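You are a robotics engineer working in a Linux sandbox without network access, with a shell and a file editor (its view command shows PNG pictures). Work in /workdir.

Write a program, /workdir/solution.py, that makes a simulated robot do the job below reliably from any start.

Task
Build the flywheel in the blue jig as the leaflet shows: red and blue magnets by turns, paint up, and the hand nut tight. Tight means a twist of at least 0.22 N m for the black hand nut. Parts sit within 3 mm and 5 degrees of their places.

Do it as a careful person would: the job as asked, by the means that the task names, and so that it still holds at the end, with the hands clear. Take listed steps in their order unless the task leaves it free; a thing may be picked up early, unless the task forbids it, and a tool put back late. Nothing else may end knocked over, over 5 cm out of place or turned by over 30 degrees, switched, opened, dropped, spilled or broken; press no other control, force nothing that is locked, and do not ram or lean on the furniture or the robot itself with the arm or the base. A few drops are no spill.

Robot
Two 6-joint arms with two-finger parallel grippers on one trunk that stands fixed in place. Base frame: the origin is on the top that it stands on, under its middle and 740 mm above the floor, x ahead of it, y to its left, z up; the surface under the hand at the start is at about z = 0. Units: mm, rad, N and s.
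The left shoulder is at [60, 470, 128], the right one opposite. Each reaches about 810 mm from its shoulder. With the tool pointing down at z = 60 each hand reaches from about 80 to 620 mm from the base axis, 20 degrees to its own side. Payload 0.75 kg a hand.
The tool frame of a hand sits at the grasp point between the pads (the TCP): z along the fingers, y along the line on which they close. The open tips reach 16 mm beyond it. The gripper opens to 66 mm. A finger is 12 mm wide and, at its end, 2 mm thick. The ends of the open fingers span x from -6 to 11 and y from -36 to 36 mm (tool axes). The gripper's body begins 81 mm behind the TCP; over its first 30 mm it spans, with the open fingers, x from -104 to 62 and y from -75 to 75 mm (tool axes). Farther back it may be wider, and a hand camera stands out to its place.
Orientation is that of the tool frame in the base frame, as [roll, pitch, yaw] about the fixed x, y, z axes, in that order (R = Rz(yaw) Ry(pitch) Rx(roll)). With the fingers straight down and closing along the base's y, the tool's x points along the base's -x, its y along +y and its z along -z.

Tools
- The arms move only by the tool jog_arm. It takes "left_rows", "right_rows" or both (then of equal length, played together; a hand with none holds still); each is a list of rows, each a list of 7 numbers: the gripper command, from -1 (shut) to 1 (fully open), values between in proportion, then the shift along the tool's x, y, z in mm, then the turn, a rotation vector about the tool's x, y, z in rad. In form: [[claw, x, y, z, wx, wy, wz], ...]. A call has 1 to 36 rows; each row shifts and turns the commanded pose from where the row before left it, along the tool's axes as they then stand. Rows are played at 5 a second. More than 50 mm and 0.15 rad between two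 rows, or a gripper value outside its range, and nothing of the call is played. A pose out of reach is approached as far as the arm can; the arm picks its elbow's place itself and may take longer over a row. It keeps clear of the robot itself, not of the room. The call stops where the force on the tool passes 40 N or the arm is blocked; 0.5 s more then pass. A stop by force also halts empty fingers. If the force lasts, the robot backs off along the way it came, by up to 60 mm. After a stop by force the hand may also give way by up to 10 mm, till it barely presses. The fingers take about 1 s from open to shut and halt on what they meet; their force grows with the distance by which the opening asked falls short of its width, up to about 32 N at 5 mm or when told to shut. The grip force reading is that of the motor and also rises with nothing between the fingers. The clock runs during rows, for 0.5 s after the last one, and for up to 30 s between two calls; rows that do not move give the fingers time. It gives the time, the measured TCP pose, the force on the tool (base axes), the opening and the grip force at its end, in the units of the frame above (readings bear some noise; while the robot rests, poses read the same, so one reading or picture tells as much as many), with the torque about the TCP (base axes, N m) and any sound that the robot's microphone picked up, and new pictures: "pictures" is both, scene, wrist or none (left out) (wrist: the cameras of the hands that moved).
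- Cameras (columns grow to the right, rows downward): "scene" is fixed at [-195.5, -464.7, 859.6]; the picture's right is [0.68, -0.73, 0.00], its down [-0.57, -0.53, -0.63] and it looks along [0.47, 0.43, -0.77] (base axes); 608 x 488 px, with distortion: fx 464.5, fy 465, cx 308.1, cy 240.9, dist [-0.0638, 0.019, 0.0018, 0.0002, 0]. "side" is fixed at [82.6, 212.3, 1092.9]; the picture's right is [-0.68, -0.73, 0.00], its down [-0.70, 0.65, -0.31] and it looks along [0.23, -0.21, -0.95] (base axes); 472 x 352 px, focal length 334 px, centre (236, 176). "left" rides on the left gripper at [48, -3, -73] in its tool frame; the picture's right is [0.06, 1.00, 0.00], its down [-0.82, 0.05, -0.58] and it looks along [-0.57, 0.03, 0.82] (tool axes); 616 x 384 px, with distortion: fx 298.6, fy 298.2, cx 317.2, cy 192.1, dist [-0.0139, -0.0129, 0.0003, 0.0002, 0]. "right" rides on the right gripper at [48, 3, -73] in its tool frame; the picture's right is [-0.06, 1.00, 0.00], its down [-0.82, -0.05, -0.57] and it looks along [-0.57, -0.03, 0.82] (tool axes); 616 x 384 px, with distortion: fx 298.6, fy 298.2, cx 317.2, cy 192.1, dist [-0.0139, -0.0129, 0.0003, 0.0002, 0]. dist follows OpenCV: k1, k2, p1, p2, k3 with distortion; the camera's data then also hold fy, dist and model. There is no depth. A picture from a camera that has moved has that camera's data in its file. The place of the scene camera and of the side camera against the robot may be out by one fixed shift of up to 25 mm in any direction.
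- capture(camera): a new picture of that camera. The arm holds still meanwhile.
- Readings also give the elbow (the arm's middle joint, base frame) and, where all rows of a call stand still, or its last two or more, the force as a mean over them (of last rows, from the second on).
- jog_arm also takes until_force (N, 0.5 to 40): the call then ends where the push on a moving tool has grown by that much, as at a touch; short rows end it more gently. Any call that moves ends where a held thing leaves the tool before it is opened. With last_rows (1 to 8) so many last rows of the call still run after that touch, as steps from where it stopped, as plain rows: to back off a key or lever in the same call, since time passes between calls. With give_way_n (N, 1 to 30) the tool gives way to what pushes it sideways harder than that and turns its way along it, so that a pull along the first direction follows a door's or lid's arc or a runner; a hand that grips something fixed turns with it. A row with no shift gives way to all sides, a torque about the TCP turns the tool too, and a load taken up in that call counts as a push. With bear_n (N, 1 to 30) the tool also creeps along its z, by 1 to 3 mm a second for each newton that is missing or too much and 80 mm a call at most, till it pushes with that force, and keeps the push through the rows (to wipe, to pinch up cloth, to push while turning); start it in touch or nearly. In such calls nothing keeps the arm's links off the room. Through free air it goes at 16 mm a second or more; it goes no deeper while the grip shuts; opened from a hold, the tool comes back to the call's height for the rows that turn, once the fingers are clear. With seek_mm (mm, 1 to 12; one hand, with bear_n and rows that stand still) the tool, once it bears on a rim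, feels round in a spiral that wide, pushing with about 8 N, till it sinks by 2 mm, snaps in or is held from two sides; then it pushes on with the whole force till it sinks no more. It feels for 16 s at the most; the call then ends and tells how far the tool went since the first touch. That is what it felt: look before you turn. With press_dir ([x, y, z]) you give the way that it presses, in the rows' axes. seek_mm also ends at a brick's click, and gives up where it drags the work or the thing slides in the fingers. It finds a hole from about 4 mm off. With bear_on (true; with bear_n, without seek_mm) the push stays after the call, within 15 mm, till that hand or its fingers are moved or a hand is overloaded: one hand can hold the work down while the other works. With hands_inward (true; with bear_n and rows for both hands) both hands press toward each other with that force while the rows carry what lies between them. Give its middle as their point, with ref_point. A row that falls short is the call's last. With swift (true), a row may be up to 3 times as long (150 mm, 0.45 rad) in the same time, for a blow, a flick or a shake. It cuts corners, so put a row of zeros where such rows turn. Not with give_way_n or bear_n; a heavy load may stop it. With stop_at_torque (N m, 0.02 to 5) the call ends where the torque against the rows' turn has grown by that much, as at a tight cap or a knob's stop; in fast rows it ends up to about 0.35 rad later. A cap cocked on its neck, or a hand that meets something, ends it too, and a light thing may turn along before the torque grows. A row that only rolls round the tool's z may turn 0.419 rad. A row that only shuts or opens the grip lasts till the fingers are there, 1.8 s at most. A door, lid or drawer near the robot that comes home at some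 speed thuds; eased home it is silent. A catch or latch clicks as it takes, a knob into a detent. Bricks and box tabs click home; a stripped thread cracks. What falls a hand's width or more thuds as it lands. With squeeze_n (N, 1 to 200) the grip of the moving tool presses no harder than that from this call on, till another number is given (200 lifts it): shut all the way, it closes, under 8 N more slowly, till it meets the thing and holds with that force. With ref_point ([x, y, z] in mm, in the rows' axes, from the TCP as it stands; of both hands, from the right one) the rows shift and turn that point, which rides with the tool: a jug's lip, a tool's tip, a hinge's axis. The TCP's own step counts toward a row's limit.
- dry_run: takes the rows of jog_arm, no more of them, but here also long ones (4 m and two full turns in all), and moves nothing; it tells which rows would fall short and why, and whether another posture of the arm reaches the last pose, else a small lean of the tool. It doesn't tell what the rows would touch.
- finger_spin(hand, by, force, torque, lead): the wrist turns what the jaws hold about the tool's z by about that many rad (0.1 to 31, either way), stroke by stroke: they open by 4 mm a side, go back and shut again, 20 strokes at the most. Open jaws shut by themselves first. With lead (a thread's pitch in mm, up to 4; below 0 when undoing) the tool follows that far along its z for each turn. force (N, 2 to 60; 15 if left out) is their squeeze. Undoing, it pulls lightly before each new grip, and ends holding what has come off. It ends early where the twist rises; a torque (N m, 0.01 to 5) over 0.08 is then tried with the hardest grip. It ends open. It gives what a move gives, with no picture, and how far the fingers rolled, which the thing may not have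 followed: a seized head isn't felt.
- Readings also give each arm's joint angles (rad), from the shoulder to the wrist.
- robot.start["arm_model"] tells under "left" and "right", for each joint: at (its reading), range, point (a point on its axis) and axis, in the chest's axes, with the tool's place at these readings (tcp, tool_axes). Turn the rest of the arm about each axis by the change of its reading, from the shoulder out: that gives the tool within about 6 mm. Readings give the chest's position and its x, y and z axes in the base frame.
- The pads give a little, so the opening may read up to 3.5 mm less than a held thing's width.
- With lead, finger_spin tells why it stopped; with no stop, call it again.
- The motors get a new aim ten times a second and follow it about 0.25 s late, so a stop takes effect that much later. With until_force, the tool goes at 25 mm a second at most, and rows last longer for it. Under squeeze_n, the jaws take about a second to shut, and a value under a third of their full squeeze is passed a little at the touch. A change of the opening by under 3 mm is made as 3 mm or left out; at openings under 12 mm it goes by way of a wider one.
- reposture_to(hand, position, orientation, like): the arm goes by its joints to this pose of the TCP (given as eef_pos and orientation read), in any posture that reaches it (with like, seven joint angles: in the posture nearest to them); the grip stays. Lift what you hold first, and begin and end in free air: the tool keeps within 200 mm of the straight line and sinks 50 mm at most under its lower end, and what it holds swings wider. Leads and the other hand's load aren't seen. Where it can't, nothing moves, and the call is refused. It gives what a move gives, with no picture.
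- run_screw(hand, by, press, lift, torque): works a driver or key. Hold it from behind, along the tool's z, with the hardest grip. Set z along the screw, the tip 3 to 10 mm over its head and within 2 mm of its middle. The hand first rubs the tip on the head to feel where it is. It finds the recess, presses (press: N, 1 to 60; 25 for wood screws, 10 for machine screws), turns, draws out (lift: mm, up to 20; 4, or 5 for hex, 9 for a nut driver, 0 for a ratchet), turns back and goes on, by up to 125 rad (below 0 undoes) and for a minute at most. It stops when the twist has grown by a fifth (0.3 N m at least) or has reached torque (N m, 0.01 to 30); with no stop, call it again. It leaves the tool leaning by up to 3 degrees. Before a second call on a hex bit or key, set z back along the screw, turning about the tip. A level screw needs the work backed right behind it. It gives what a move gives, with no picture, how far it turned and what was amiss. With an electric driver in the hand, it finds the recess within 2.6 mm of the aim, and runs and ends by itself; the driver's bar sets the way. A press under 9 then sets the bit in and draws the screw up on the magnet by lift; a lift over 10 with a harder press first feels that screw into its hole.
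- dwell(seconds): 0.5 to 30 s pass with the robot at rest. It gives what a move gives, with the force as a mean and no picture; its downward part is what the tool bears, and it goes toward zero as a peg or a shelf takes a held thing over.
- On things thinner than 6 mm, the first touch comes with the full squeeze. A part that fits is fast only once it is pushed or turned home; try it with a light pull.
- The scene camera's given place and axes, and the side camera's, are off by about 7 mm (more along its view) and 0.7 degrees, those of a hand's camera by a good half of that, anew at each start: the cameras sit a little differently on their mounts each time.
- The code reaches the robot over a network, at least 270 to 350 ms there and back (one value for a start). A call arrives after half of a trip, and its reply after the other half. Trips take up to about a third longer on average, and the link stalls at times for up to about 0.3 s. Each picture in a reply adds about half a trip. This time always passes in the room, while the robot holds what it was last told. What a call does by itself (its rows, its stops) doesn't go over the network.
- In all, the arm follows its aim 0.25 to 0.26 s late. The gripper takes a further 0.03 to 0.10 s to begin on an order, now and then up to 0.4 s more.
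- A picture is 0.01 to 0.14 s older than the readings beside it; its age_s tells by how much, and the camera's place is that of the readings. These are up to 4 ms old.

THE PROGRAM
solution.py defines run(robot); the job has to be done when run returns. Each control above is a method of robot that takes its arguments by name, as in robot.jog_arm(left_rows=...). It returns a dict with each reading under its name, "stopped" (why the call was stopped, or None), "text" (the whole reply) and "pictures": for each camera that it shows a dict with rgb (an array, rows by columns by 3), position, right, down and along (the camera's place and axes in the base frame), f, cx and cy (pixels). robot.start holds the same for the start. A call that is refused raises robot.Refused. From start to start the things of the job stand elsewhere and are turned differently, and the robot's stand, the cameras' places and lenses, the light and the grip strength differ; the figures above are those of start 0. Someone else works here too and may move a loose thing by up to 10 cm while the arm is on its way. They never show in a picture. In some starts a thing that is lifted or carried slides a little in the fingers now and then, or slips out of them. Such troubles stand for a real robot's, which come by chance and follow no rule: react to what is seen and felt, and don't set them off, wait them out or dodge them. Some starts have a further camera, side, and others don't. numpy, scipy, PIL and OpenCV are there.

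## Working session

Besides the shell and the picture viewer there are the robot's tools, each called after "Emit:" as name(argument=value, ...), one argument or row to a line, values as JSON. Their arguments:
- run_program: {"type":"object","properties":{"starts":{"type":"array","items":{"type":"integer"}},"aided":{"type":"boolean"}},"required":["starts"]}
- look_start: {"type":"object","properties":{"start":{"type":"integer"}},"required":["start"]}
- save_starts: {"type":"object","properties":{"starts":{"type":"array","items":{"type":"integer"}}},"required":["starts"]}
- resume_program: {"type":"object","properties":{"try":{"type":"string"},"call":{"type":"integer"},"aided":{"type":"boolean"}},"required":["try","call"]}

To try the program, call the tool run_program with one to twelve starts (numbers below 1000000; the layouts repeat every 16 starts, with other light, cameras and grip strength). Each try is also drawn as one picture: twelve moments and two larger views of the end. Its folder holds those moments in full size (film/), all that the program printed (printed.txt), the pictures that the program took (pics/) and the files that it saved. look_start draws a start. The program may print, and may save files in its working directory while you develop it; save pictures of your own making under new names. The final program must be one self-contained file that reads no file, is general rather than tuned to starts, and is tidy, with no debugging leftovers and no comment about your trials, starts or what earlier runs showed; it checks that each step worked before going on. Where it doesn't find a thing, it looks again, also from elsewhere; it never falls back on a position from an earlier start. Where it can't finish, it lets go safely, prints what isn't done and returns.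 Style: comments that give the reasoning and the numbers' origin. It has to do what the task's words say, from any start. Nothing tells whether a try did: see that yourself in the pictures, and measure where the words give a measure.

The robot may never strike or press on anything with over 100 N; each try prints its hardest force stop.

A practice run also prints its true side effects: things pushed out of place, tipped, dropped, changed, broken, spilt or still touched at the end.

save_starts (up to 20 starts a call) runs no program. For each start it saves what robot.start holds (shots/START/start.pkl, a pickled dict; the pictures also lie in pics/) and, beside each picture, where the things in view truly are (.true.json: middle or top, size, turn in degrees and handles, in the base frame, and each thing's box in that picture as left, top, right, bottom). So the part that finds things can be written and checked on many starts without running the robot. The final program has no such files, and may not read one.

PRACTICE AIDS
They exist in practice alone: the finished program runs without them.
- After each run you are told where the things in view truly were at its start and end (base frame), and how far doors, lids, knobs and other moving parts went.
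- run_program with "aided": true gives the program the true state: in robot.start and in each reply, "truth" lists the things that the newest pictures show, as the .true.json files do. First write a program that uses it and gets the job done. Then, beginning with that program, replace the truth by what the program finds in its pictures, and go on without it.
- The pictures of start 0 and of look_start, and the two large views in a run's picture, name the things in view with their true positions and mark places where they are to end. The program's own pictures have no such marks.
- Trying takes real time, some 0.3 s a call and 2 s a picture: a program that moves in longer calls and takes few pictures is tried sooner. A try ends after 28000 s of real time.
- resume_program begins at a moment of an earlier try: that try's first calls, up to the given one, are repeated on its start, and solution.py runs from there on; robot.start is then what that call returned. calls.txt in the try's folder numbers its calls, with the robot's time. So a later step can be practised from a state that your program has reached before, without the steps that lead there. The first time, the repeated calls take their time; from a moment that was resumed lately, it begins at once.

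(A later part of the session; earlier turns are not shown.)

```bash
cd /workdir; ls; wc -l src/*; nproc
```

```text
build.py
dev
pics
runs
shots
solution.py
src
src_016
src_018
src_022
start0
   196 src/a_geometry.py
   299 src/b_shapes.py
   297 src/c_vision.py
   127 src/d_calibration.py
   236 src/e_arms.py
   175 src/f_parts.py
   301 src/g_bench.py
   287 src/h_planner.py
   779 src/i_job.py
  2697 total
2
```

```bash
cd /workdir; cat src/i_job.py
```

```text
# --------------------------------------------------------------------- job

# Paces in mm a row: an empty hand, a laden one, near things, and into a fit.
BRISK, LADEN, NEAR, GENTLE = 46, 32, 14, 6
# Where a part is tried, aside of where its fit seems to be (mm). The fits' mouths catch it
# from 0.7 to 1.5 mm off, and the arm lands about 0.7 mm from its aim.
PECKS = np.vstack([np.zeros((3, 2)), ring_of(1, 0, 6)[[0, 3, 1, 4, 2, 5], :2], np.zeros((3, 2))])
# The nut's thread (mm a turn), and the wrist's range for a stroke.
LEAD, STROKE_START, STROKE_END = 1.25, -2.25, 2.75
# The twist to reach, in N m: the 0.22 that is asked for, the wrist's friction of up to 0.15, and a margin.
TIGHT = .55


def nearer_hands(point):
    return sorted(SIDE, key=lambda hand: norm(SHOULDER[hand] - point))


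class Worker:
    """Moves and looks with one arm at a time, while the other waits out of the way."""

    def __init__(self, robot):
        self.robot, self.rig = robot, Rig(robot)
        self.bench = Bench(self.rig.calibration)
        self.planner = Planner(self.rig.calibration, self.bench)
        self.hand, self.parked = "left", set()
        self.held = None
        self.gripped = None  # the held part's fit when it was last seen to move in the fingers

    @property
    def arm(self):
        return self.rig.arms[self.hand]

    def tool(self):
        return self.rig.tool(self.hand)

    def move(self, poses, pace, **options):
        self.rig.straight(self.hand, poses, pace, **options)

    def travel(self, goal, opening=None, look=False):
        points = swept_points(max(self.arm.opening, opening or 0), self.held)
        path = self.planner.route(self.hand, self.tool(), goal, points)
        self.parked.discard(self.hand)
        self.rig.follow(self.hand, path, LADEN if self.held else BRISK, opening, look)

    def withdraw(self):
        """Rises straight up till the hand, with its fingers open, and its load are over all that is near."""
        tool, points = self.tool(), swept_points(FULL_OPENING, self.held)
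        tops = [apply(pose, shape.corners)[:, 2].max() for shape, pose in self.bench.obstacles()
                if shape.distance(apply(inverse(pose), tool[:3, 3] * (1, 1, 0) + UP)) < 40]
        level = min(max(tops, default=0), STUD_TOP + 10) + 12
        self.rig.follow(self.hand, self.planner.raised(self.hand, tool, points, max(level, 40)), NEAR)

    def park(self):
        """Before its own shoulder a hand is beyond the other's reach."""
        if self.hand not in self.parked:
            self.travel(shift(*SHOULDER[self.hand][:2]) @ shift(240, 0, 200) @ downward(0, 0), FULL_OPENING)
            self.parked.add(self.hand)

    def use(self, hand):
        if hand != self.hand:
            self.park()
            self.hand = hand

    def look_at(self, points, distance, like=None, **wishes):
        like = self.tool() if like is None else like
        tool = self.planner.view_pose(self.hand, np.reshape(points, (-1, 3)), distance, like, **wishes)
        if tool is None:
            raise Trouble("there is no place to look from")
        self.travel(tool, FULL_OPENING, look=True)
        return self.rig.view

    def sweep(self, hand, points, weights, height, least):
        """Yields views of the table, each time the one that shows most of the weighted points for the way
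        to it, till none shows `least`. What has been seen loses its weight."""
        self.use(hand)
        picture, tools = self.rig.look(hand).picture, self.planner.lookouts(hand, height)
        cameras = tools @ self.rig.calibration.mount(hand)
        local = apply(inverse(cameras), points)
        uv = picture.pixels(local)
        # A rivet can be made out from up to 130 mm farther than straight below the camera.
        shown = (picture.inside(uv, 20) & (sample(cv2.erode(picture.free, np.ones((25, 25))), uv) > 0)
                 & (norm(local) < height + 200) & (local[..., 2] > 0))
        joints = self.rig.calibration.joints(hand, tools)
        while True:
            gains = shown @ weights
            best = (gains / (1.5 + (abs(joints - self.arm.q) * (2, 2, 2, 1, 1, 1)).max(1))).argmax()
            if gains[best] < least:
                return
            with suppress(Trouble):
                self.travel(tools[best], FULL_OPENING, look=True)
                weights[shown[best]] *= .5 * self.bench.hidden(points[shown[best]], cameras[best, :3, 3]) + .03
                yield self.rig.view
            shown[best] = False


class Surveyor(Worker):
    """Finds the jig, calibrates the arms on it and finds the parts."""

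    def find_jig(self):
        pictures = self.robot.start["pictures"]
        for hand in SIDE:
            if not self.rig.place_camera(hand, pictures[hand]):
                self.use(hand)
                self.park()
                self.rig.place_camera(hand, self.rig.look(hand).data)
        fixed = [name for name in ("scene", "side") if name in pictures]
        support, pose = max((self.bench.spot_jig(Picture(pictures[name])) for name in fixed), key=lambda f: f[0])
        if support < .6:
            for hand in SIDE:
                self.use(hand)
                self.park()
            support, pose = max((self.bench.spot_jig(Picture(self.robot.capture(camera=name)["pictures"][name]))
                                 for name in fixed), key=lambda f: f[0])
        if support < .5:
            raise Defeat("the jig wasn't found")
        self.bench.add_fixture("jig", JIG, pose)

    def calibrate(self, hand, turns_and_pitches):
        """Views of the jig with the wrist turned and pitched in several ways tell the joints' errors apart."""
        self.use(hand)
        views, good = [], 0
        for count, (turn, pitch) in enumerate(np.array(turns_and_pitches * 2) * DEG):
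            if count >= len(turns_and_pitches) and good > 2:
                break
            middle = apply(self.bench.jig(), JIG.middle)
            bearing = np.arctan2(*(middle - SHOULDER[hand])[1::-1])
            with suppress(Trouble):
                views.append(self.look_at(middle, 210, downward(bearing + turn, pitch)))
                good += self.bench.measure(views[-1], "jig")
        if good < 2:
            raise Defeat(f"the {hand} arm couldn't be calibrated")
        return views

    def table_points(self):
        points = apply(self.bench.jig(), grid(*(np.arange(*ends, 30) for ends in AREA.T), [10]))
        return points[clearance(shift(*points.T), np.zeros((1, 4)), self.bench.furniture(), -50) > 0]

    def survey(self):
        bench = self.bench
        self.find_jig()
        views = self.calibrate("right", [(0, -5), (50, 25), (110, 0), (-40, 20), (-100, 0)])
        for aside in (0, -90, 90):
            if bench.leaflet is None:
                with suppress(Trouble):
                    views.append(self.look_at(apply(bench.jig(), (185, aside, 20)), 300, downward(0, 25 * DEG)))
                    bench.find_leaflet(views[-1:])
        points = self.table_points()
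        weights = np.ones(len(points))
        for hand in ("right", "left"):
            if hand == "left":
                views += self.calibrate("left", [(0, 0), (-60, 10), (60, 10)])
            for view in self.sweep(hand, points, weights, 170, 9):
                bench.measure(view, "jig")
                views.append(view)
            if hand == "right":
                for name, shape in (("magnet rack", MAGNET_RACK), ("rivet rack", RIVET_RACK)):
                    bench.find_rack(views, name, shape)
                    for view in views if name in bench.fixtures else ():
                        bench.measure(view, name)
                        view.picture.forget()
        self.rig.calibration.fix("jig")
        bench.find_leaflet(views)
        log("survey", len(views), "views; jig", pose_text(bench.jig()), [(n, pose_text(inverse(bench.jig()) @ p)) for n, p in zip("mr", [p for _, p in bench.racks()])], "leaflet", None if bench.leaflet is None else pose_text(inverse(bench.jig()) @ bench.leaflet))  #DEV
        for kind in KINDS.values():
            bench.scan(views, kind, sum(len(step.seats) for step in STEPS if step.name == kind.name))
        log_parts(self)  #DEV

    def refit(self, view, part, poses, reach, lean=1, turn=6):
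        """The best fit of a loose part from these poses. Far from the jig the calibration may be out by
        some mm in height, which the apparent size of the large parts shows."""
        kind = part.kind
        sighting = view.update().sighting(kind.shape, self.bench.screens(part.middle(), part))
        pose = sighting.search(poses, reach)[0][1]
        fit = sighting.best(shift(z=[-3, 0, 3] if kind.large else [0]) @ pose, 4, spread(2, 1 + kind.large, lean, turn))
        if turn > 2:
            fit.pose = kind.turned(sighting, fit.pose)
        log("   fit", kind.name, "%.2f = %.2f %.2f, %.2f" % (fit.mark, fit.likeness, fit.support, fit.seen), pose_text(fit.pose), pose_text(difference(part.pose, fit.pose, kind.shape.middle)))  #DEV
        snap("fit %s t%.0f" % (kind.name, tilt(fit.pose) / DEG), sighting, fit.pose)  #DEV
        return fit

    def guesses(self, view, part):
        """Yields a fit for each way that a part may rest, the usual ones first, with how much it counts."""
        kind, fits = part.kind, []
        reach = 14 + .2 * kind.shape.radius
        for attitude in (None, *kind.tumbled):
            for poses in self.bench.standings(kind, part.middle(), attitude):
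                fits.append(self.refit(view, part, poses, reach))
                yield fits[-1], 1 if attitude is None else .9
        fits.append(self.refit(view, part, [part.pose], reach))
        yield fits[-1], .85
        for fit in sorted(fits, key=lambda f: -f.mark)[:2]:
            yield self.refit(view, part, kind.leaning(fit.pose), 8, lean=5), .8

    def examine(self, part, like=None):
        """Looks closely at a loose part and fits it anew; returns whether it is there. Where one
        view leaves a doubt, a second one settles it, as a wrong guess has the wrong parallax."""
        distance, guesses = 125 + part.kind.shape.radius, []
        view = self.look_at(part.middle(), distance, like, but=part)
        for fit, weight in self.guesses(view, part):
            if not self.bench.possible(part.kind, fit.pose, part):
                continue
            if weight == 1 and fit.mark > .45:
                part.pose, part.likeness = fit.pose, 1 + fit.mark
                return True
            guesses.append((fit.mark * weight, weight, fit.pose))
        guesses = sorted(guesses, key=lambda guess: -guess[0])[:4]
        if not guesses or guesses[0][0] < .12:
            return False
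        middle = apply(guesses[0][2], part.kind.shape.middle)
        view = self.look_at(middle, distance, but=part, slant=25 * DEG, unlike=[view.picture.pose])
        fits = [self.refit(view, part, [pose], 2.5, 1 if weight > .8 else 3, 2) for _, weight, pose in guesses]
        marks = [np.sqrt(first * fit.mark * weight) for (first, weight, _), fit in zip(guesses, fits)]
        log("   marks", np.array(marks))  #DEV
        if max(marks) > .2:
            part.pose, part.likeness = fits[np.argmax(marks)].pose, 1 + max(marks)
        return max(marks) > .2

    def confirm(self, parts):
        """Takes the first of these finds that a closer look bears out into the list of loose parts."""
        for part in parts:
            log("  found", part.kind.name, "%.2f" % part.likeness, pose_text(part.pose))  #DEV
            with suppress(Trouble):
                if self.examine(part):
                    self.bench.loose.append(part)
                    return True
            self.bench.mistaken.append(part)
        return False

    def search(self, kind, near, radius):
        """Searches the table within about that radius of a point for one more part of the kind."""
        log("SEARCH", kind.name, near, radius)  #DEV
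        points, bench = self.table_points(), self.bench
        weights = np.exp(-.5 * (norm(points - near) / radius) ** 4)
        for hand in sorted(SIDE, key=lambda hand: norm(SHOULDER[hand] - near) - 200 * (hand == self.hand)):
            views, candidates = [], []
            for view in self.sweep(hand, points, weights, 130, 1.5) if weights.sum() > 6 else ():
                views.append(view)
                new = bench.candidates(view, kind, thorough=True)
                candidates += new
                if self.confirm(bench.judge(kind, [c for c in new if c[0] > .58], views)[:1]):
                    return True
            if self.confirm(bench.judge(kind, candidates, views)[:2 + len(views) // 4]):
                return True
        return False


class Handler(Surveyor):
    """Takes parts up and puts them down."""

    def sense(self, anew=False):
        """The held part's fit in the newest picture, and whether it has slid or swung in the fingers.
        What lies behind it has edges too, so only a clearly better fit counts as such a change."""
        held, kind = self.held, self.held.kind
        sighting = self.rig.view.update().in_hand(kind.shape, self.bench.screens(apply(self.tool(), held.middle())))
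        loose = np.array([1, .3, 1, (2 + 2 * kind.large) * DEG, 3 * DEG, 3 * DEG])
        fit, changed = sighting.refine(held.pose, loose if anew else loose / 2, self.gripped.pose, COARSE[3:]), anew
        if anew or fit.support < self.gripped.support - .1:
            def shifted(swings, slides):
                pads = shift(PAD_MIDDLE, 0, TIP - 3)
                return sighting.best([pads @ shift(z=z) @ rot(1, a * DEG) @ rot(0, b * DEG) @ inverse(pads) @ held.pose
                                      for a, b, z in grid(swings, held.hold.tips, slides)], 4, loose)

            others = [shifted(range(-12, 13, 4), [0])]
            if fit.support < .5:  # it may have slid, or swung far round between the pads
                others.append(shifted(range(-6, 7, 6) if held.hold.round_axis else range(-78, 79, 6), [0, 5]))
            other = max(others, key=lambda f: f.evidence)
            log("    searched %.2f %.0f vs %.2f %.0f" % (other.support, other.evidence, fit.support, fit.evidence), pose_text(difference(held.pose, other.pose, kind.shape.middle)), level=2)  #DEV
            if other.evidence > fit.evidence + 6 and other.support > fit.support + .05:
                fit, changed = other, True
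            # A magnet shows little but its top, and less of that once it has slid, so the share of its edges decides.
            for slide in (3, 6) if kind.name.endswith("magnet") and fit.support < .75 else ():
                other = shifted(range(-18, 19, 6), [slide])
                if other.support > max(fit.support + .15, .78):
                    fit, changed = other, True
        log("   feel %.2f %.2f" % (fit.support, fit.seen), pose_text(difference(held.pose, fit.pose, kind.shape.middle)), "*" * changed)  #DEV
        snap("feel " + kind.name, sighting, fit.pose)  #DEV
        return (fit, changed) if fit.support > .35 else (Fit(held.pose), False)
< truncated lines 280-490 >
...d.pose, .1)[0]
        poses = [*shift(z=np.arange(3, kind.entry + 3, 2)) @ part.pose]
        if kind.large:
            poses += [*(shift(z=[0, kind.entry / 2])[:, None] @ kind.leaning(part.pose, (3, 6, 10))).reshape(-1, 4, 4)]
        proud = sighting.best(poses, 1.5, spread(.7, 1.5, 2.5, 3))
        log("   check seated %.2f = %.2f %.2f, %.2f" % (seated.mark, seated.likeness, seated.support, seated.seen), pose_text(difference(part.seat, seated.pose)), "proud %.2f = %.2f %.2f" % (proud.mark, proud.likeness, proud.support), pose_text(difference(part.seat, proud.pose)))  #DEV
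        snap("check " + kind.name, sighting, seated.pose)  #DEV
        snap("check proud", sighting, proud.pose)  #DEV
        return seated, proud

    def press(self, part, pose):
        """Presses a part home with the shut fingers, where it stands highest in that pose.
        Returns whether they got down to where its top belongs."""
        kind = part.kind
        top = kind.tops[apply(pose, kind.tops)[:, 2].argmax()]
        tool = self.planner.press_pose(self.hand, apply(self.bench.jig() @ part.pose, top), part)
        if tool is None:
            return False
        height = max(apply(pose, top)[2] - apply(part.pose, top)[2], 0)
        self.travel(shift(z=max(height, kind.entry) + 10) @ tool, 0, look=True)
        tool = self.sight_jig(part) @ inverse(self.bench.jig()) @ tool
        self.move(shift(z=height + 5) @ tool, NEAR, touching=True)
        # Going 5 mm beyond what the fingers touch presses with 5 to 15 N.
        for _ in range(8):
            goal = max(height - 5, -3.5)
            self.move(shift(z=goal) @ tool, GENTLE, touching=True)
            height = difference(tool, self.tool(), (PAD_MIDDLE, 0, TIP))[2]
            log("   pressed to %.1f of %.1f" % (height, goal))  #DEV
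            if goal < -3 or height > goal + 3.5:
                break
        self.withdraw()
        return height < 1.8

    def take_out(self, part, fit):
        """Counts a part that isn't in its seat as loose again."""
        log("TAKE OUT", part.kind.name)  #DEV
        self.bench.seated.remove(part)
        if fit.mark > .2:
            self.bench.loose.append(Part(part.kind, self.bench.jig() @ fit.pose, 9, part.tries))
        else:
            self.search(part.kind, self.bench.jig()[:3, 3], 120)

    def settle(self, part):
        """Makes sure that a part which has been let go sits in its seat."""
        seated, proud = self.check(part)
        better = proud.mark > 1.15 * seated.mark and part.kind.rise(inverse(part.seat) @ proud.pose) > 3
        # An empty hole passes for a rivet with up to 0.12. The larger parts' edges are fainter, but they can be felt.
        least = .2 if part.kind.tumbled else .08 if part.firm else .15
        if seated.mark > least and (part.firm or not better):
            part.settle(seated.pose)
            part.checked = True
        elif part.misses < 2:
            part.misses += 1
            part.firm = part.firm or self.press(part, proud.pose if better else part.pose)
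        elif part.kind.name == "nut":
            raise Defeat("the nut is tight, but doesn't seem to be down on the bar")
        else:
            self.take_out(part, proud)

    def stroke_start(self, tools):
        """Of these poses of the tool, the one from which the wrist can turn farthest."""
        angles = self.rig.calibration.joints(self.hand, tools)[:, 5]
        best = abs(angles - STROKE_START).argmin()
        return best, angles[best]

    def tighten(self):
        """Turns on in small steps till the twist is reached; returns whether it was."""
        for count in range(30):
            self.rig.roll(self.hand, .025)
            log("   twist %.2f q6 %.3f" % (self.arm.twist, self.arm.q[5]), level=2)  #DEV
            if self.arm.twist > TIGHT:
                return True
            if self.arm.q[5] > 3 or count > 12 and self.arm.twist < .2:
                break
        return False

    def screw(self, nut):
        """Runs the nut down the stud stroke by stroke, each time gripped in two of its notches, and tightens it."""
        kind, hold, sighting = nut.kind, nut.kind.holds[0], self.in_jig(self.inspect(nut), nut)
        poses = shift(z=np.arange(0, 14, 2))[:, None] @ nut.seat @ turns(6, 60 * DEG)
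        fit = sighting.best(poses.reshape(-1, 4, 4), 1.5, spread(.5, 1.5, 1.5, 5))
        log("   nut %.2f" % fit.mark, pose_text(difference(nut.seat, fit.pose)))  #DEV
        snap("nut", sighting, fit.pose)  #DEV
        if fit.mark < .12 or fit.pose[2, 3] > nut.seat[2, 3] + kind.entry + 1:
            nut.misses += 1
            return self.take_out(nut, fit) if nut.misses > 1 else None
        nut.pose, jig = shift(z=fit.pose[2, 3]) @ rot(2, heading(fit.pose)), self.bench.jig()
        # The thread is six turns long, which makes eight strokes.
        for stroke in range(12):
            grips = inverse(jig) @ hold_poses(hold, Part(kind, jig @ nut.pose), None)
            best, start = self.stroke_start(jig @ grips)
            if stroke:
                self.rig.roll(self.hand, start - self.arm.q[5])
            else:
                self.travel(jig @ shift(z=24) @ grips[best], hold.width + 13, look=True)
                jig = self.sight_jig()
            self.move([jig @ shift(z=z) @ grips[best] for z in ([0] if stroke else [18, 0])], NEAR, touching=True)
            log("   stroke", stroke, pose_text(difference(jig @ grips[best], self.tool())), "nut %.1f" % (nut.pose[2, 3] - nut.seat[2, 3]))  #DEV
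            if not self.closes_on(hold):
                raise Trouble("the fingers didn't close on the nut")
            start, left = self.arm.q[5], nut.pose[2, 3] - nut.seat[2, 3]
            # Near the end the wrist goes slower, as the stop comes late.
            if self.rig.roll(self.hand, STROKE_END - start, LEAD, pace=1 if left > 3 else .5, stop_at_torque=.15):
                nut.firm = self.tighten()
            turn = self.arm.q[5] - start
            down = left if nut.firm else min(LEAD * turn / (2 * np.pi), left)
            nut.pose = shift(z=-down) @ rot(2, -turn) @ nut.pose
            log("   turned %.2f" % turn, "twist %.2f" % self.arm.twist)  #DEV
            self.rig.grip(self.hand, hold.width + 13)
            if nut.firm:
                break
        self.withdraw()


class Builder(Fitter):
    """Follows the leaflet."""

    def seating(self, part, seats, hands):
        """The best plan that takes a part straight into a seat, or None."""
        kind = part.kind
        order = np.arange(len(seats)) // kind.symmetry * (.6 if kind.name == "rivet" else 0)
        goals = (self.bench.jig() @ shift(z=kind.drops)[:, None] @ seats).reshape(-1, 4, 4)
        costs = grid(1.5 * np.arange(len(kind.drops)), order).sum(1)
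        plans = [self.planner.plan(hand, part, self.planner.grips(hand, part, True), goals, costs) for hand in hands]
        return min((plan for plan in plans if plan), key=lambda plan: plan.cost + (plan.hand == "left"), default=None)

    def staging(self, part, seats, hands):
        """The best plan that stands a part on the table, where a new grip can take it into a seat, or None."""
        found = []
        for hand in hands:
            for plan in islice(self.planner.stagings(hand, part), 5):
                staged = Part(part.kind, plan.spot)
                with self.bench.without(part):
                    onward = self.seating(staged, seats, SIDE)
                if onward:
                    plan.cost += onward.cost
                    found.append(plan)
                if sum(plan.hand == hand for plan in found) > 1:
                    break
        return min(found, key=lambda plan: plan.cost, default=None)

    def choose(self, part, seats, hands):
        """The plan for a part, or None. A detour has to be much easier than the straight way."""
        direct = self.seating(part, seats, hands)
        if direct and direct.cost < 4 + 3 * part.tries:
            return direct
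        detour = self.staging(part, seats, hands)
        if not direct and not detour and not part.hold:
            # What can't be stood up at once, as when it is upside down, is first laid on its side.
            plans = (plan for hand in hands for attitude in part.kind.laid for plan in self.planner.stagings(hand, part, attitude))
            return next(plans, None)
        return detour if detour and (not direct or detour.cost < direct.cost + 1 - 3 * part.tries) else direct

    def fetch(self, step):
        """Takes up a part for the step, if it is where it was last seen."""
        kind, bench = KINDS[step.name], self.bench
        parts = [part for part in bench.loose if part.kind is kind]
        if not parts and bench.doubtful[kind.name]:
            part = bench.doubtful[kind.name].pop(0)
            self.use(nearer_hands(part.middle())[0])
            self.confirm([part])
            return
        if not parts:
            for _ in range(2):
                if self.search(kind, bench.jig()[:3, 3], 600):
                    return
                bench.mistaken = []
            raise Defeat(f"no {kind.name} was found")
        part = max(parts, key=lambda p: p.likeness - len(p.shunned) / 3)
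        seats = bench.offset(step) @ bench.free_seats(step)
        hands = nearer_hands(part.middle())
        plan = self.choose(part, seats, hands)
        log("PART", kind.name, "%.2f" % part.likeness, pose_text(part.pose), plan and (plan.hand, round(float(plan.cost), 1)))  #DEV
        self.use(plan.hand if plan else hands[0])
        if part.misses > 2 or not self.examine(part, part.pose @ plan.grip if plan else None):
            # It was a stain, or someone has moved it, by 100 mm at most.
            bench.loose.remove(part)
            bench.mistaken.append(part)
            self.search(kind, part.middle(), 120)
            return
        part.tries += 1
        plan = self.choose(part, seats, [self.hand])
        if not plan:
            part.misses, part.likeness = part.misses + 1, .2
            raise Trouble(f"the {kind.name} can't be reached")
        log("   plan cost %.1f" % plan.cost, "lean %.0f" % (180 - tilt(part.pose @ plan.grip) / DEG), "opening", plan.opening, "goal", plan.goal if plan.spot is None else pose_text(plan.spot))  #DEV
        self.pick(part, plan)

    def deliver(self, step):
        """Sets the held part in, or puts it down for a better grip."""
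        held, seats = self.held, self.bench.free_seats(step)
        plan = held.misses < held.kind.patience and self.choose(held, self.bench.offset(step) @ seats, [self.hand])
        log("   deliver", plan and ("cost %.1f" % plan.cost, pose_text(seats[plan.goal % len(seats)]) if plan.spot is None else "spot " + pose_text(plan.spot)))  #DEV
        if not plan:
            self.lay_down()
        elif plan.spot is not None:
            self.put_down(plan.spot)
        elif held.hold.spins:
            self.insert(step, seats[self.stroke_start(self.aim(self.bench.jig() @ seats))[0]])
        else:
            self.insert(step, seats[plan.goal % len(seats)])

    def recover(self):
        """Gets the hand clear after a trouble, and keeps hold of the part if it is still there."""
        held, where = self.held, self.tool()[:3, 3] * (1, 1, 0)
        if held and self.rig.grip(self.hand, 0) > max(held.hold.width - 4.5, .8):
            held.seat = None
            self.withdraw()
            self.rig.look(self.hand)
            return self.feel(anew=True)
        self.held, self.arm.load = None, []
        if held and held.seat is not None:  # it fell over its seat, and may well be in it
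            self.bench.seated.append(Part(held.kind, held.seat, tries=held.tries, seat=held.seat))
        if not held and not self.arm.asked and self.arm.opening > .8:
            self.rig.grip(self.hand, self.arm.opening + 2 * RELEASE)
        self.withdraw()
        if held and held.seat is None:
            self.search(held.kind, where, 120)

    def next_step(self):
        """The held part's step, else the first that is unfinished, else None."""
        busy = [self.held] if self.held else [part for part in self.bench.seated if not part.checked]
        return next((step for step in STEPS if any(part.kind.name == step.name for part in busy)
                     or not self.held and len(self.bench.free_seats(step))), None)

    def advance(self, step):
        """Does the next thing that the step needs."""
        unchecked = next((part for part in self.bench.seated if not part.checked), None)
        if self.held:
            self.deliver(step)
        elif unchecked is None:
            self.fetch(step)
        elif unchecked.kind.name == "nut" and not unchecked.firm:
            self.screw(unchecked)
        else:
            self.settle(unchecked)

    def build(self):
        # A part that goes in at once takes three rounds: to fetch, deliver and check it.
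        rounds, troubled = {step.name: 10 * len(step.seats) + 20 for step in STEPS}, False
        while step := self.next_step():
            rounds[step.name] -= 1
            if rounds[step.name] < 0:
                raise Defeat(f"the {step.name} couldn't be set in")
            dev_checkpoint(self, troubled)  #DEV
            try:
                if troubled:
                    troubled = False
                    self.recover()
                else:
                    self.advance(step)
            except Trouble as trouble:  #DEV
                dev_trouble(trouble)  #DEV
                troubled = True  #DEV
            except Trouble:
                troubled = True
            except (ValueError, IndexError, TypeError, AttributeError, KeyError, NameError, np.linalg.LinAlgError):  #DEV
                dev_trouble("CRASH " + traceback.format_exc())  #DEV
                troubled = True  #DEV

    def finish(self):
        """Puts down what is still held, and takes the hand clear."""
        for _ in range(3):
            with suppress(Trouble, Defeat):
                if self.held or not self.arm.asked:
                    self.recover()
                if self.held:
                    self.lay_down()
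                self.withdraw()
                return self.park()

    def missing(self):
        counts = {step.name: len(step.seats) - sum(p.checked and p.kind.name == step.name for p in self.bench.seated) for step in STEPS}
        return ", ".join(f"{count} x {name}" for name, count in counts.items() if count)


def run(robot):
    robot = dev_wrap(robot)  #DEV
    builder = Builder(robot)
    try:
        if not dev_resume(builder):  #DEV
            builder.survey()  #DEV
        builder.survey()  #FINAL
        builder.build()
        print("The flywheel is built and the nut is tight.")
    except (Trouble, Defeat) as trouble:
        print(f"Not done, because {trouble}. Not in place: {builder.missing()}.")
    finally:
        builder.finish()
        dev_end(builder)  #DEV
```

```bash
cd /workdir; sed -n 279,492p src/i_job.py
```

```text
        return (fit, changed) if fit.support > .35 else (Fit(held.pose), False)

    def feel(self, anew=False):
        """Notes how the held part, hanging free, sits in the fingers."""
        fit, changed = self.sense(anew)
        self.held.pose = fit.pose
        if changed:
            self.gripped = fit

    def closes_on(self, hold):
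        width = self.rig.grip(self.hand, 0)
        log("   grip %.1f of %.1f" % (width, hold.width))  #DEV
        return hold.fits(width)

    def pick(self, part, plan):
        kind, grasp = part.kind, part.pose @ plan.grip
        part.shunned += (grasp,)
        rise = part.corners()[:, 2].max() + 10 - apply(grasp, hand_points(plan.opening))[:, 2].min()
        self.travel(shift(z=rise) @ grasp, plan.opening, look=True)
        fit = self.refit(self.rig.view, part, [part.pose], 5, turn=2)
        if fit.mark < .1:
            raise Trouble(f"the {kind.name} has gone")
        part.pose = fit.pose
        grasp = part.pose @ plan.grip
        self.move([shift(z=rise - 4) @ grasp, grasp], NEAR, touching=True)
        for allowed in (1.3, 2):
            miss = difference(self.tool(), grasp, (0, 0, TIP))[:3]
            log("   at", miss)  #DEV
            if norm(miss) > 5:
                raise Trouble("the fingers met something")
            if norm(miss) > allowed:
                self.move(grasp, NEAR, touching=True)
        part.misses += 1
        if not self.closes_on(plan.hold):
            raise Trouble(f"the fingers didn't close on the {kind.name}")
        # The pads centre the part along their closing line.
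        in_hand = inverse(self.tool()) @ part.pose
        in_hand = shift(y=(inverse(plan.grip) - in_hand)[1] @ np.r_[plan.grip[:3, 3], 1]) @ in_hand
        held = Part(kind, in_hand, tries=part.tries, hold=plan.hold)
        self.arm.load = [(5, held.middle(), kind.mass)]
        # It counts as held only once it has come up; what is stuck, or fixed, is let go again.
        self.move(shift(z=28) @ self.tool(), NEAR, look=True)
        self.bench.loose.remove(part)
        self.held, self.gripped = held, Fit(in_hand, np.ones(1))
        self.feel(anew=True)

    def release(self, extra=0.):
        opening, self.held, self.arm.load = self.held.hold.width + RELEASE + .5 + extra, None, []
        self.rig.grip(self.hand, opening)
        self.withdraw()

    def aim(self, pose):
        """The tool's pose that puts the held part there."""
        return pose @ inverse(self.held.pose)

    def put_down(self, pose):
        held = self.held
        self.travel(self.aim(shift(z=15) @ pose), look=True)
        self.feel()
        # Aiming a little too low makes sure that the part stands before it is let go; a small one would swing.
        self.move([self.aim(shift(z=z) @ pose) for z in (8, -2 if held.kind.large else -.5)], GENTLE, touching=True)
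        log("   put down", pose_text(difference(pose, self.tool() @ held.pose)))  #DEV
        self.bench.loose.append(Part(held.kind, shift(*(self.tool() @ held.pose - pose)[:2, 3]) @ pose, 2, held.tries))
        self.release(10)

    def lay_down(self):
        """Puts the held part on a free place: upright, else on its side, else as it hangs in the fingers."""
        held, kind = self.held, self.held.kind
        for attitude in (None, *kind.laid):
            for plan in self.planner.stagings(self.hand, held, attitude):
                return self.put_down(plan.spot)
        for spot in self.planner.free_spots([self.hand], kind.shape.bound + 15):
            tool = downward(np.arctan2(*(spot - SHOULDER[self.hand])[1::-1]), 0)
            lowest = apply(tool, np.vstack([held.corners(), hand_points(0)]))[:, 2].min()
            return self.put_down(shift(*(spot - apply(tool, held.middle()))[:2], 1 - lowest) @ tool @ held.pose)
        raise Defeat(f"there is no room to put the {kind.name} down")


class Fitter(Handler):
    """Sets parts into the jig and checks them there."""

    def sight_jig(self, but=None):
        """Where the jig is by the newest picture, for the arm as it stands now, and what else may hide things in it."""
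        view, bench = self.rig.view.update(), self.bench
        screens = [(self.held.kind.shape, view.tool @ self.held.pose)] if self.held else []
        sighting, fit = bench.sight(view, "jig", screens + ([(but.kind.shape, bench.jig() @ but.pose)] if but else []), but)
        log("   jig %.2f %.2f" % (fit.support, fit.seen), pose_text(difference(bench.jig(), fit.pose, (0, 0, 45))))  #DEV
        snap("jig", sighting, fit.pose)  #DEV
        return fit.pose if fit.support > .4 else bench.jig()

    def in_jig(self, jig, part):
        """A part that has been set in, as the newest picture shows it in the frame of that pose of the jig."""
        view = self.rig.view
        screens = [(self.held.kind.shape, inverse(jig) @ view.tool @ self.held.pose)] if self.held else []
        return Sighting(view.picture, inverse(jig) @ view.picture.pose, part.kind.shape, self.bench.assembly(part) + screens)

    def sight_seat(self, step):
        """Measures the held part, the jig, and the part that guides the held one, which has some play and
        may have been pushed round. Returns the jig's pose."""
        self.feel()
        jig, guide = self.sight_jig(), self.bench.guide(step)
        if guide:
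            sighting = self.in_jig(jig, guide)
            # A rib's ridge and eaves look alike and lie 3 degrees apart, so a clearly better fit aside wins.
            angles = np.array([0, -1.5, 1.5, -3, 3, -4.5, 4.5, -6, 6][:9 if guide.kind.name == "cage" else 1]) * DEG
            fits = [sighting.refine(pose, spread(.15, .3, .05, 1), tolerances=COARSE[4:]) for pose in guide.pose @ rot(2, angles)]
            fit = max(fits, key=lambda f: f.evidence + 3 * (f is fits[0]))
            log("   guide %.2f %.2f" % (fit.support, fit.seen), pose_text(difference(guide.seat, fit.pose)))  #DEV
            snap("guide", sighting, fit.pose)  #DEV
            if fit.support > .45:
                guide.settle(fit.pose)
        return jig

    def release_height(self, place):
        """How far over its seat the held part is let go. A finger that opens against a rim
        kicks the work, so it gets 3.5 mm of room, which is twice what the arm may be off by."""
        heights = np.arange(0, self.held.kind.drops[-1] + .1, .5)
        rooms = clearance(self.aim(shift(z=heights) @ place), swept_points(self.held.hold.width + RELEASE), self.bench.built())
        log("   room %.1f" % rooms.max())  #DEV
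        return heights[np.argmax(rooms >= min(3.5, rooms.max()))]

    def approach(self, place):
        """Comes to 6 mm over the fit from well above it. The part then goes sideways only while it is clear,
        and each joint's play is taken up the same way as on the last stretch."""
        entry, height = self.held.kind.entry, difference(place, self.tool() @ self.held.pose)[2]
        rise = max(entry + 14 - height, 0)
        self.move([shift(z=rise) @ self.tool()] * int(rise > 2)
                  + [self.aim(shift(z=z) @ place) for z in (height + rise - 5, entry + 6)], NEAR, look=True)

    def depth(self, place):
        """How far the held part, which may be tipped by what it touches, still is over its seat."""
        pose = inverse(place) @ self.tool() @ self.sense()[0].pose
        log("   depth %.1f" % self.held.kind.rise(pose), pose_text(difference(np.eye(4), pose)))  #DEV
        return self.held.kind.rise(pose) if tilt(pose) < 10 * DEG else np.inf

    def enter(self, place):
        """Lowers the held part into the mouth of its fit; returns whether it went in. The soft arm presses
        with a few newtons only where it doesn't. The nut is turned on the stud, which helps it find the thread."""
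        entry, spins = self.held.kind.entry, self.held.hold.spins
        heights = entry + 2.5, entry - 4.5 if entry > 8 else -1
        self.move([self.aim(shift(z=z) @ place) for z in heights], GENTLE, touching=True, look=not spins)
        start = self.arm.q[5]
        if spins:
            self.rig.roll(self.hand, STROKE_END - start, LEAD, look=True, stop_at_torque=.3)
        entered = self.depth(place) < entry - 1.5
        if spins and not entered:
            self.rig.roll(self.hand, start - self.arm.q[5], LEAD)
        return entered

    def sink(self, place):
        """Takes the held part on down as far as the fingers can; returns whether it got there."""
        height = self.release_height(place)
        for push in (0 if height else 1, 3):
            self.move(self.aim(shift(z=height - push) @ place), GENTLE, touching=True, look=True)
            log("   sink to", height)  #DEV
            depth = self.depth(place)
            if depth < height + 3.5:
                if height:  # the arm eases off, so that it doesn't spring when the fingers open
                    self.move(shift(z=max(height - depth, 0)) @ self.tool(), GENTLE, touching=True)
                return True
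        return False

    def insert(self, step, seat):
        """Sets the held part in. Where it sits up on an edge, it is lifted and tried again."""
        held, kind, bench = self.held, self.held.kind, self.bench
        self.travel(self.aim(bench.jig() @ shift(z=kind.hover) @ bench.offset(step) @ seat), look=True)
        held.seat = seat
        for attempt in range(2 * len(PECKS)):
            jig = self.sight_seat(step)
            place = jig @ bench.offset(step) @ seat
            miss = difference(place, self.tool() @ held.pose)
            log("   over", pose_text(miss))  #DEV
            if norm(miss[3:]) > 10 * DEG or held.misses >= kind.patience:
                break
            if attempt and norm(miss[:2]) < 3 and norm(miss[3:]) < 3 * DEG and miss[2] > kind.entry + 2.5:
                aside = shift(*PECKS[held.misses % len(PECKS)])
                # Once it is in, it is steered to the leaflet's place, which takes its guide round with it.
                inner = jig @ shift(*bench.offset(step)[:2, 3]) @ seat
                if self.enter(aside @ place) and (held.hold.spins or kind.entry < 8 or self.sink(aside @ inner)):
                    bench.seated.append(Part(kind, bench.offset(step) @ seat, tries=held.tries, seat=seat))
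                    return self.release()
                held.misses += 1
            self.approach(place)
        raise Trouble(f"the {kind.name} won't go in")

    def inspect(self, part):
        """Looks at a part that has been set in, from the side so that its height shows. Returns the jig's pose."""
        corners = part.kind.shape.corners
        top = corners[corners[:, 2] > corners[:, 2].max() - 1]
        view = self.look_at(apply(self.bench.jig() @ part.pose, top[::1 + len(top) // 10]), 130 + part.kind.shape.radius,
                            but=part, slant=38 * DEG, unlike=part.shunned)
        part.shunned += (view.picture.pose,)
        return self.sight_jig(part)

    def review(self, jig):
        """A jolt can throw a small part out again, so one that the newest picture doesn't bear out is checked anew."""
        for part in self.bench.seated:
            if part.checked and part.kind.tumbled:
                sighting = self.in_jig(jig, part)
                shown = sighting.usable(sighting.drawn(part.pose, sighting.edges(part.pose))[0]).sum()
                if shown > 22 and sighting.slide(part.pose, 1.2)[0] < .33:
                    log("REVIEW", part.kind.name, pose_text(part.seat), "%d %.2f" % (shown, sighting.slide(part.pose, 1.2)[0]))  #DEV
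                    part.checked, part.firm, part.misses = False, False, 0

    def check(self, part):
        """The part's fit in its seat, and the best one for it standing proud or askew."""
        kind, jig = part.kind, self.inspect(part)
        if len(part.shunned) == 1 and not self.bench.has("liner"):  # which covers the magnets
            self.review(jig)
        sighting = self.in_jig(jig, part)
        seated = sighting.refine(part.pose, spread(.45, .4, .3, 2), tolerances=COARSE[4:])
        seated.likeness = sighting.slide(seated.pose, .1)[0]
        poses = [*shift(z=np.arange(3, kind.entry + 3, 2)) @ part.pose]
        if kind.large:
```

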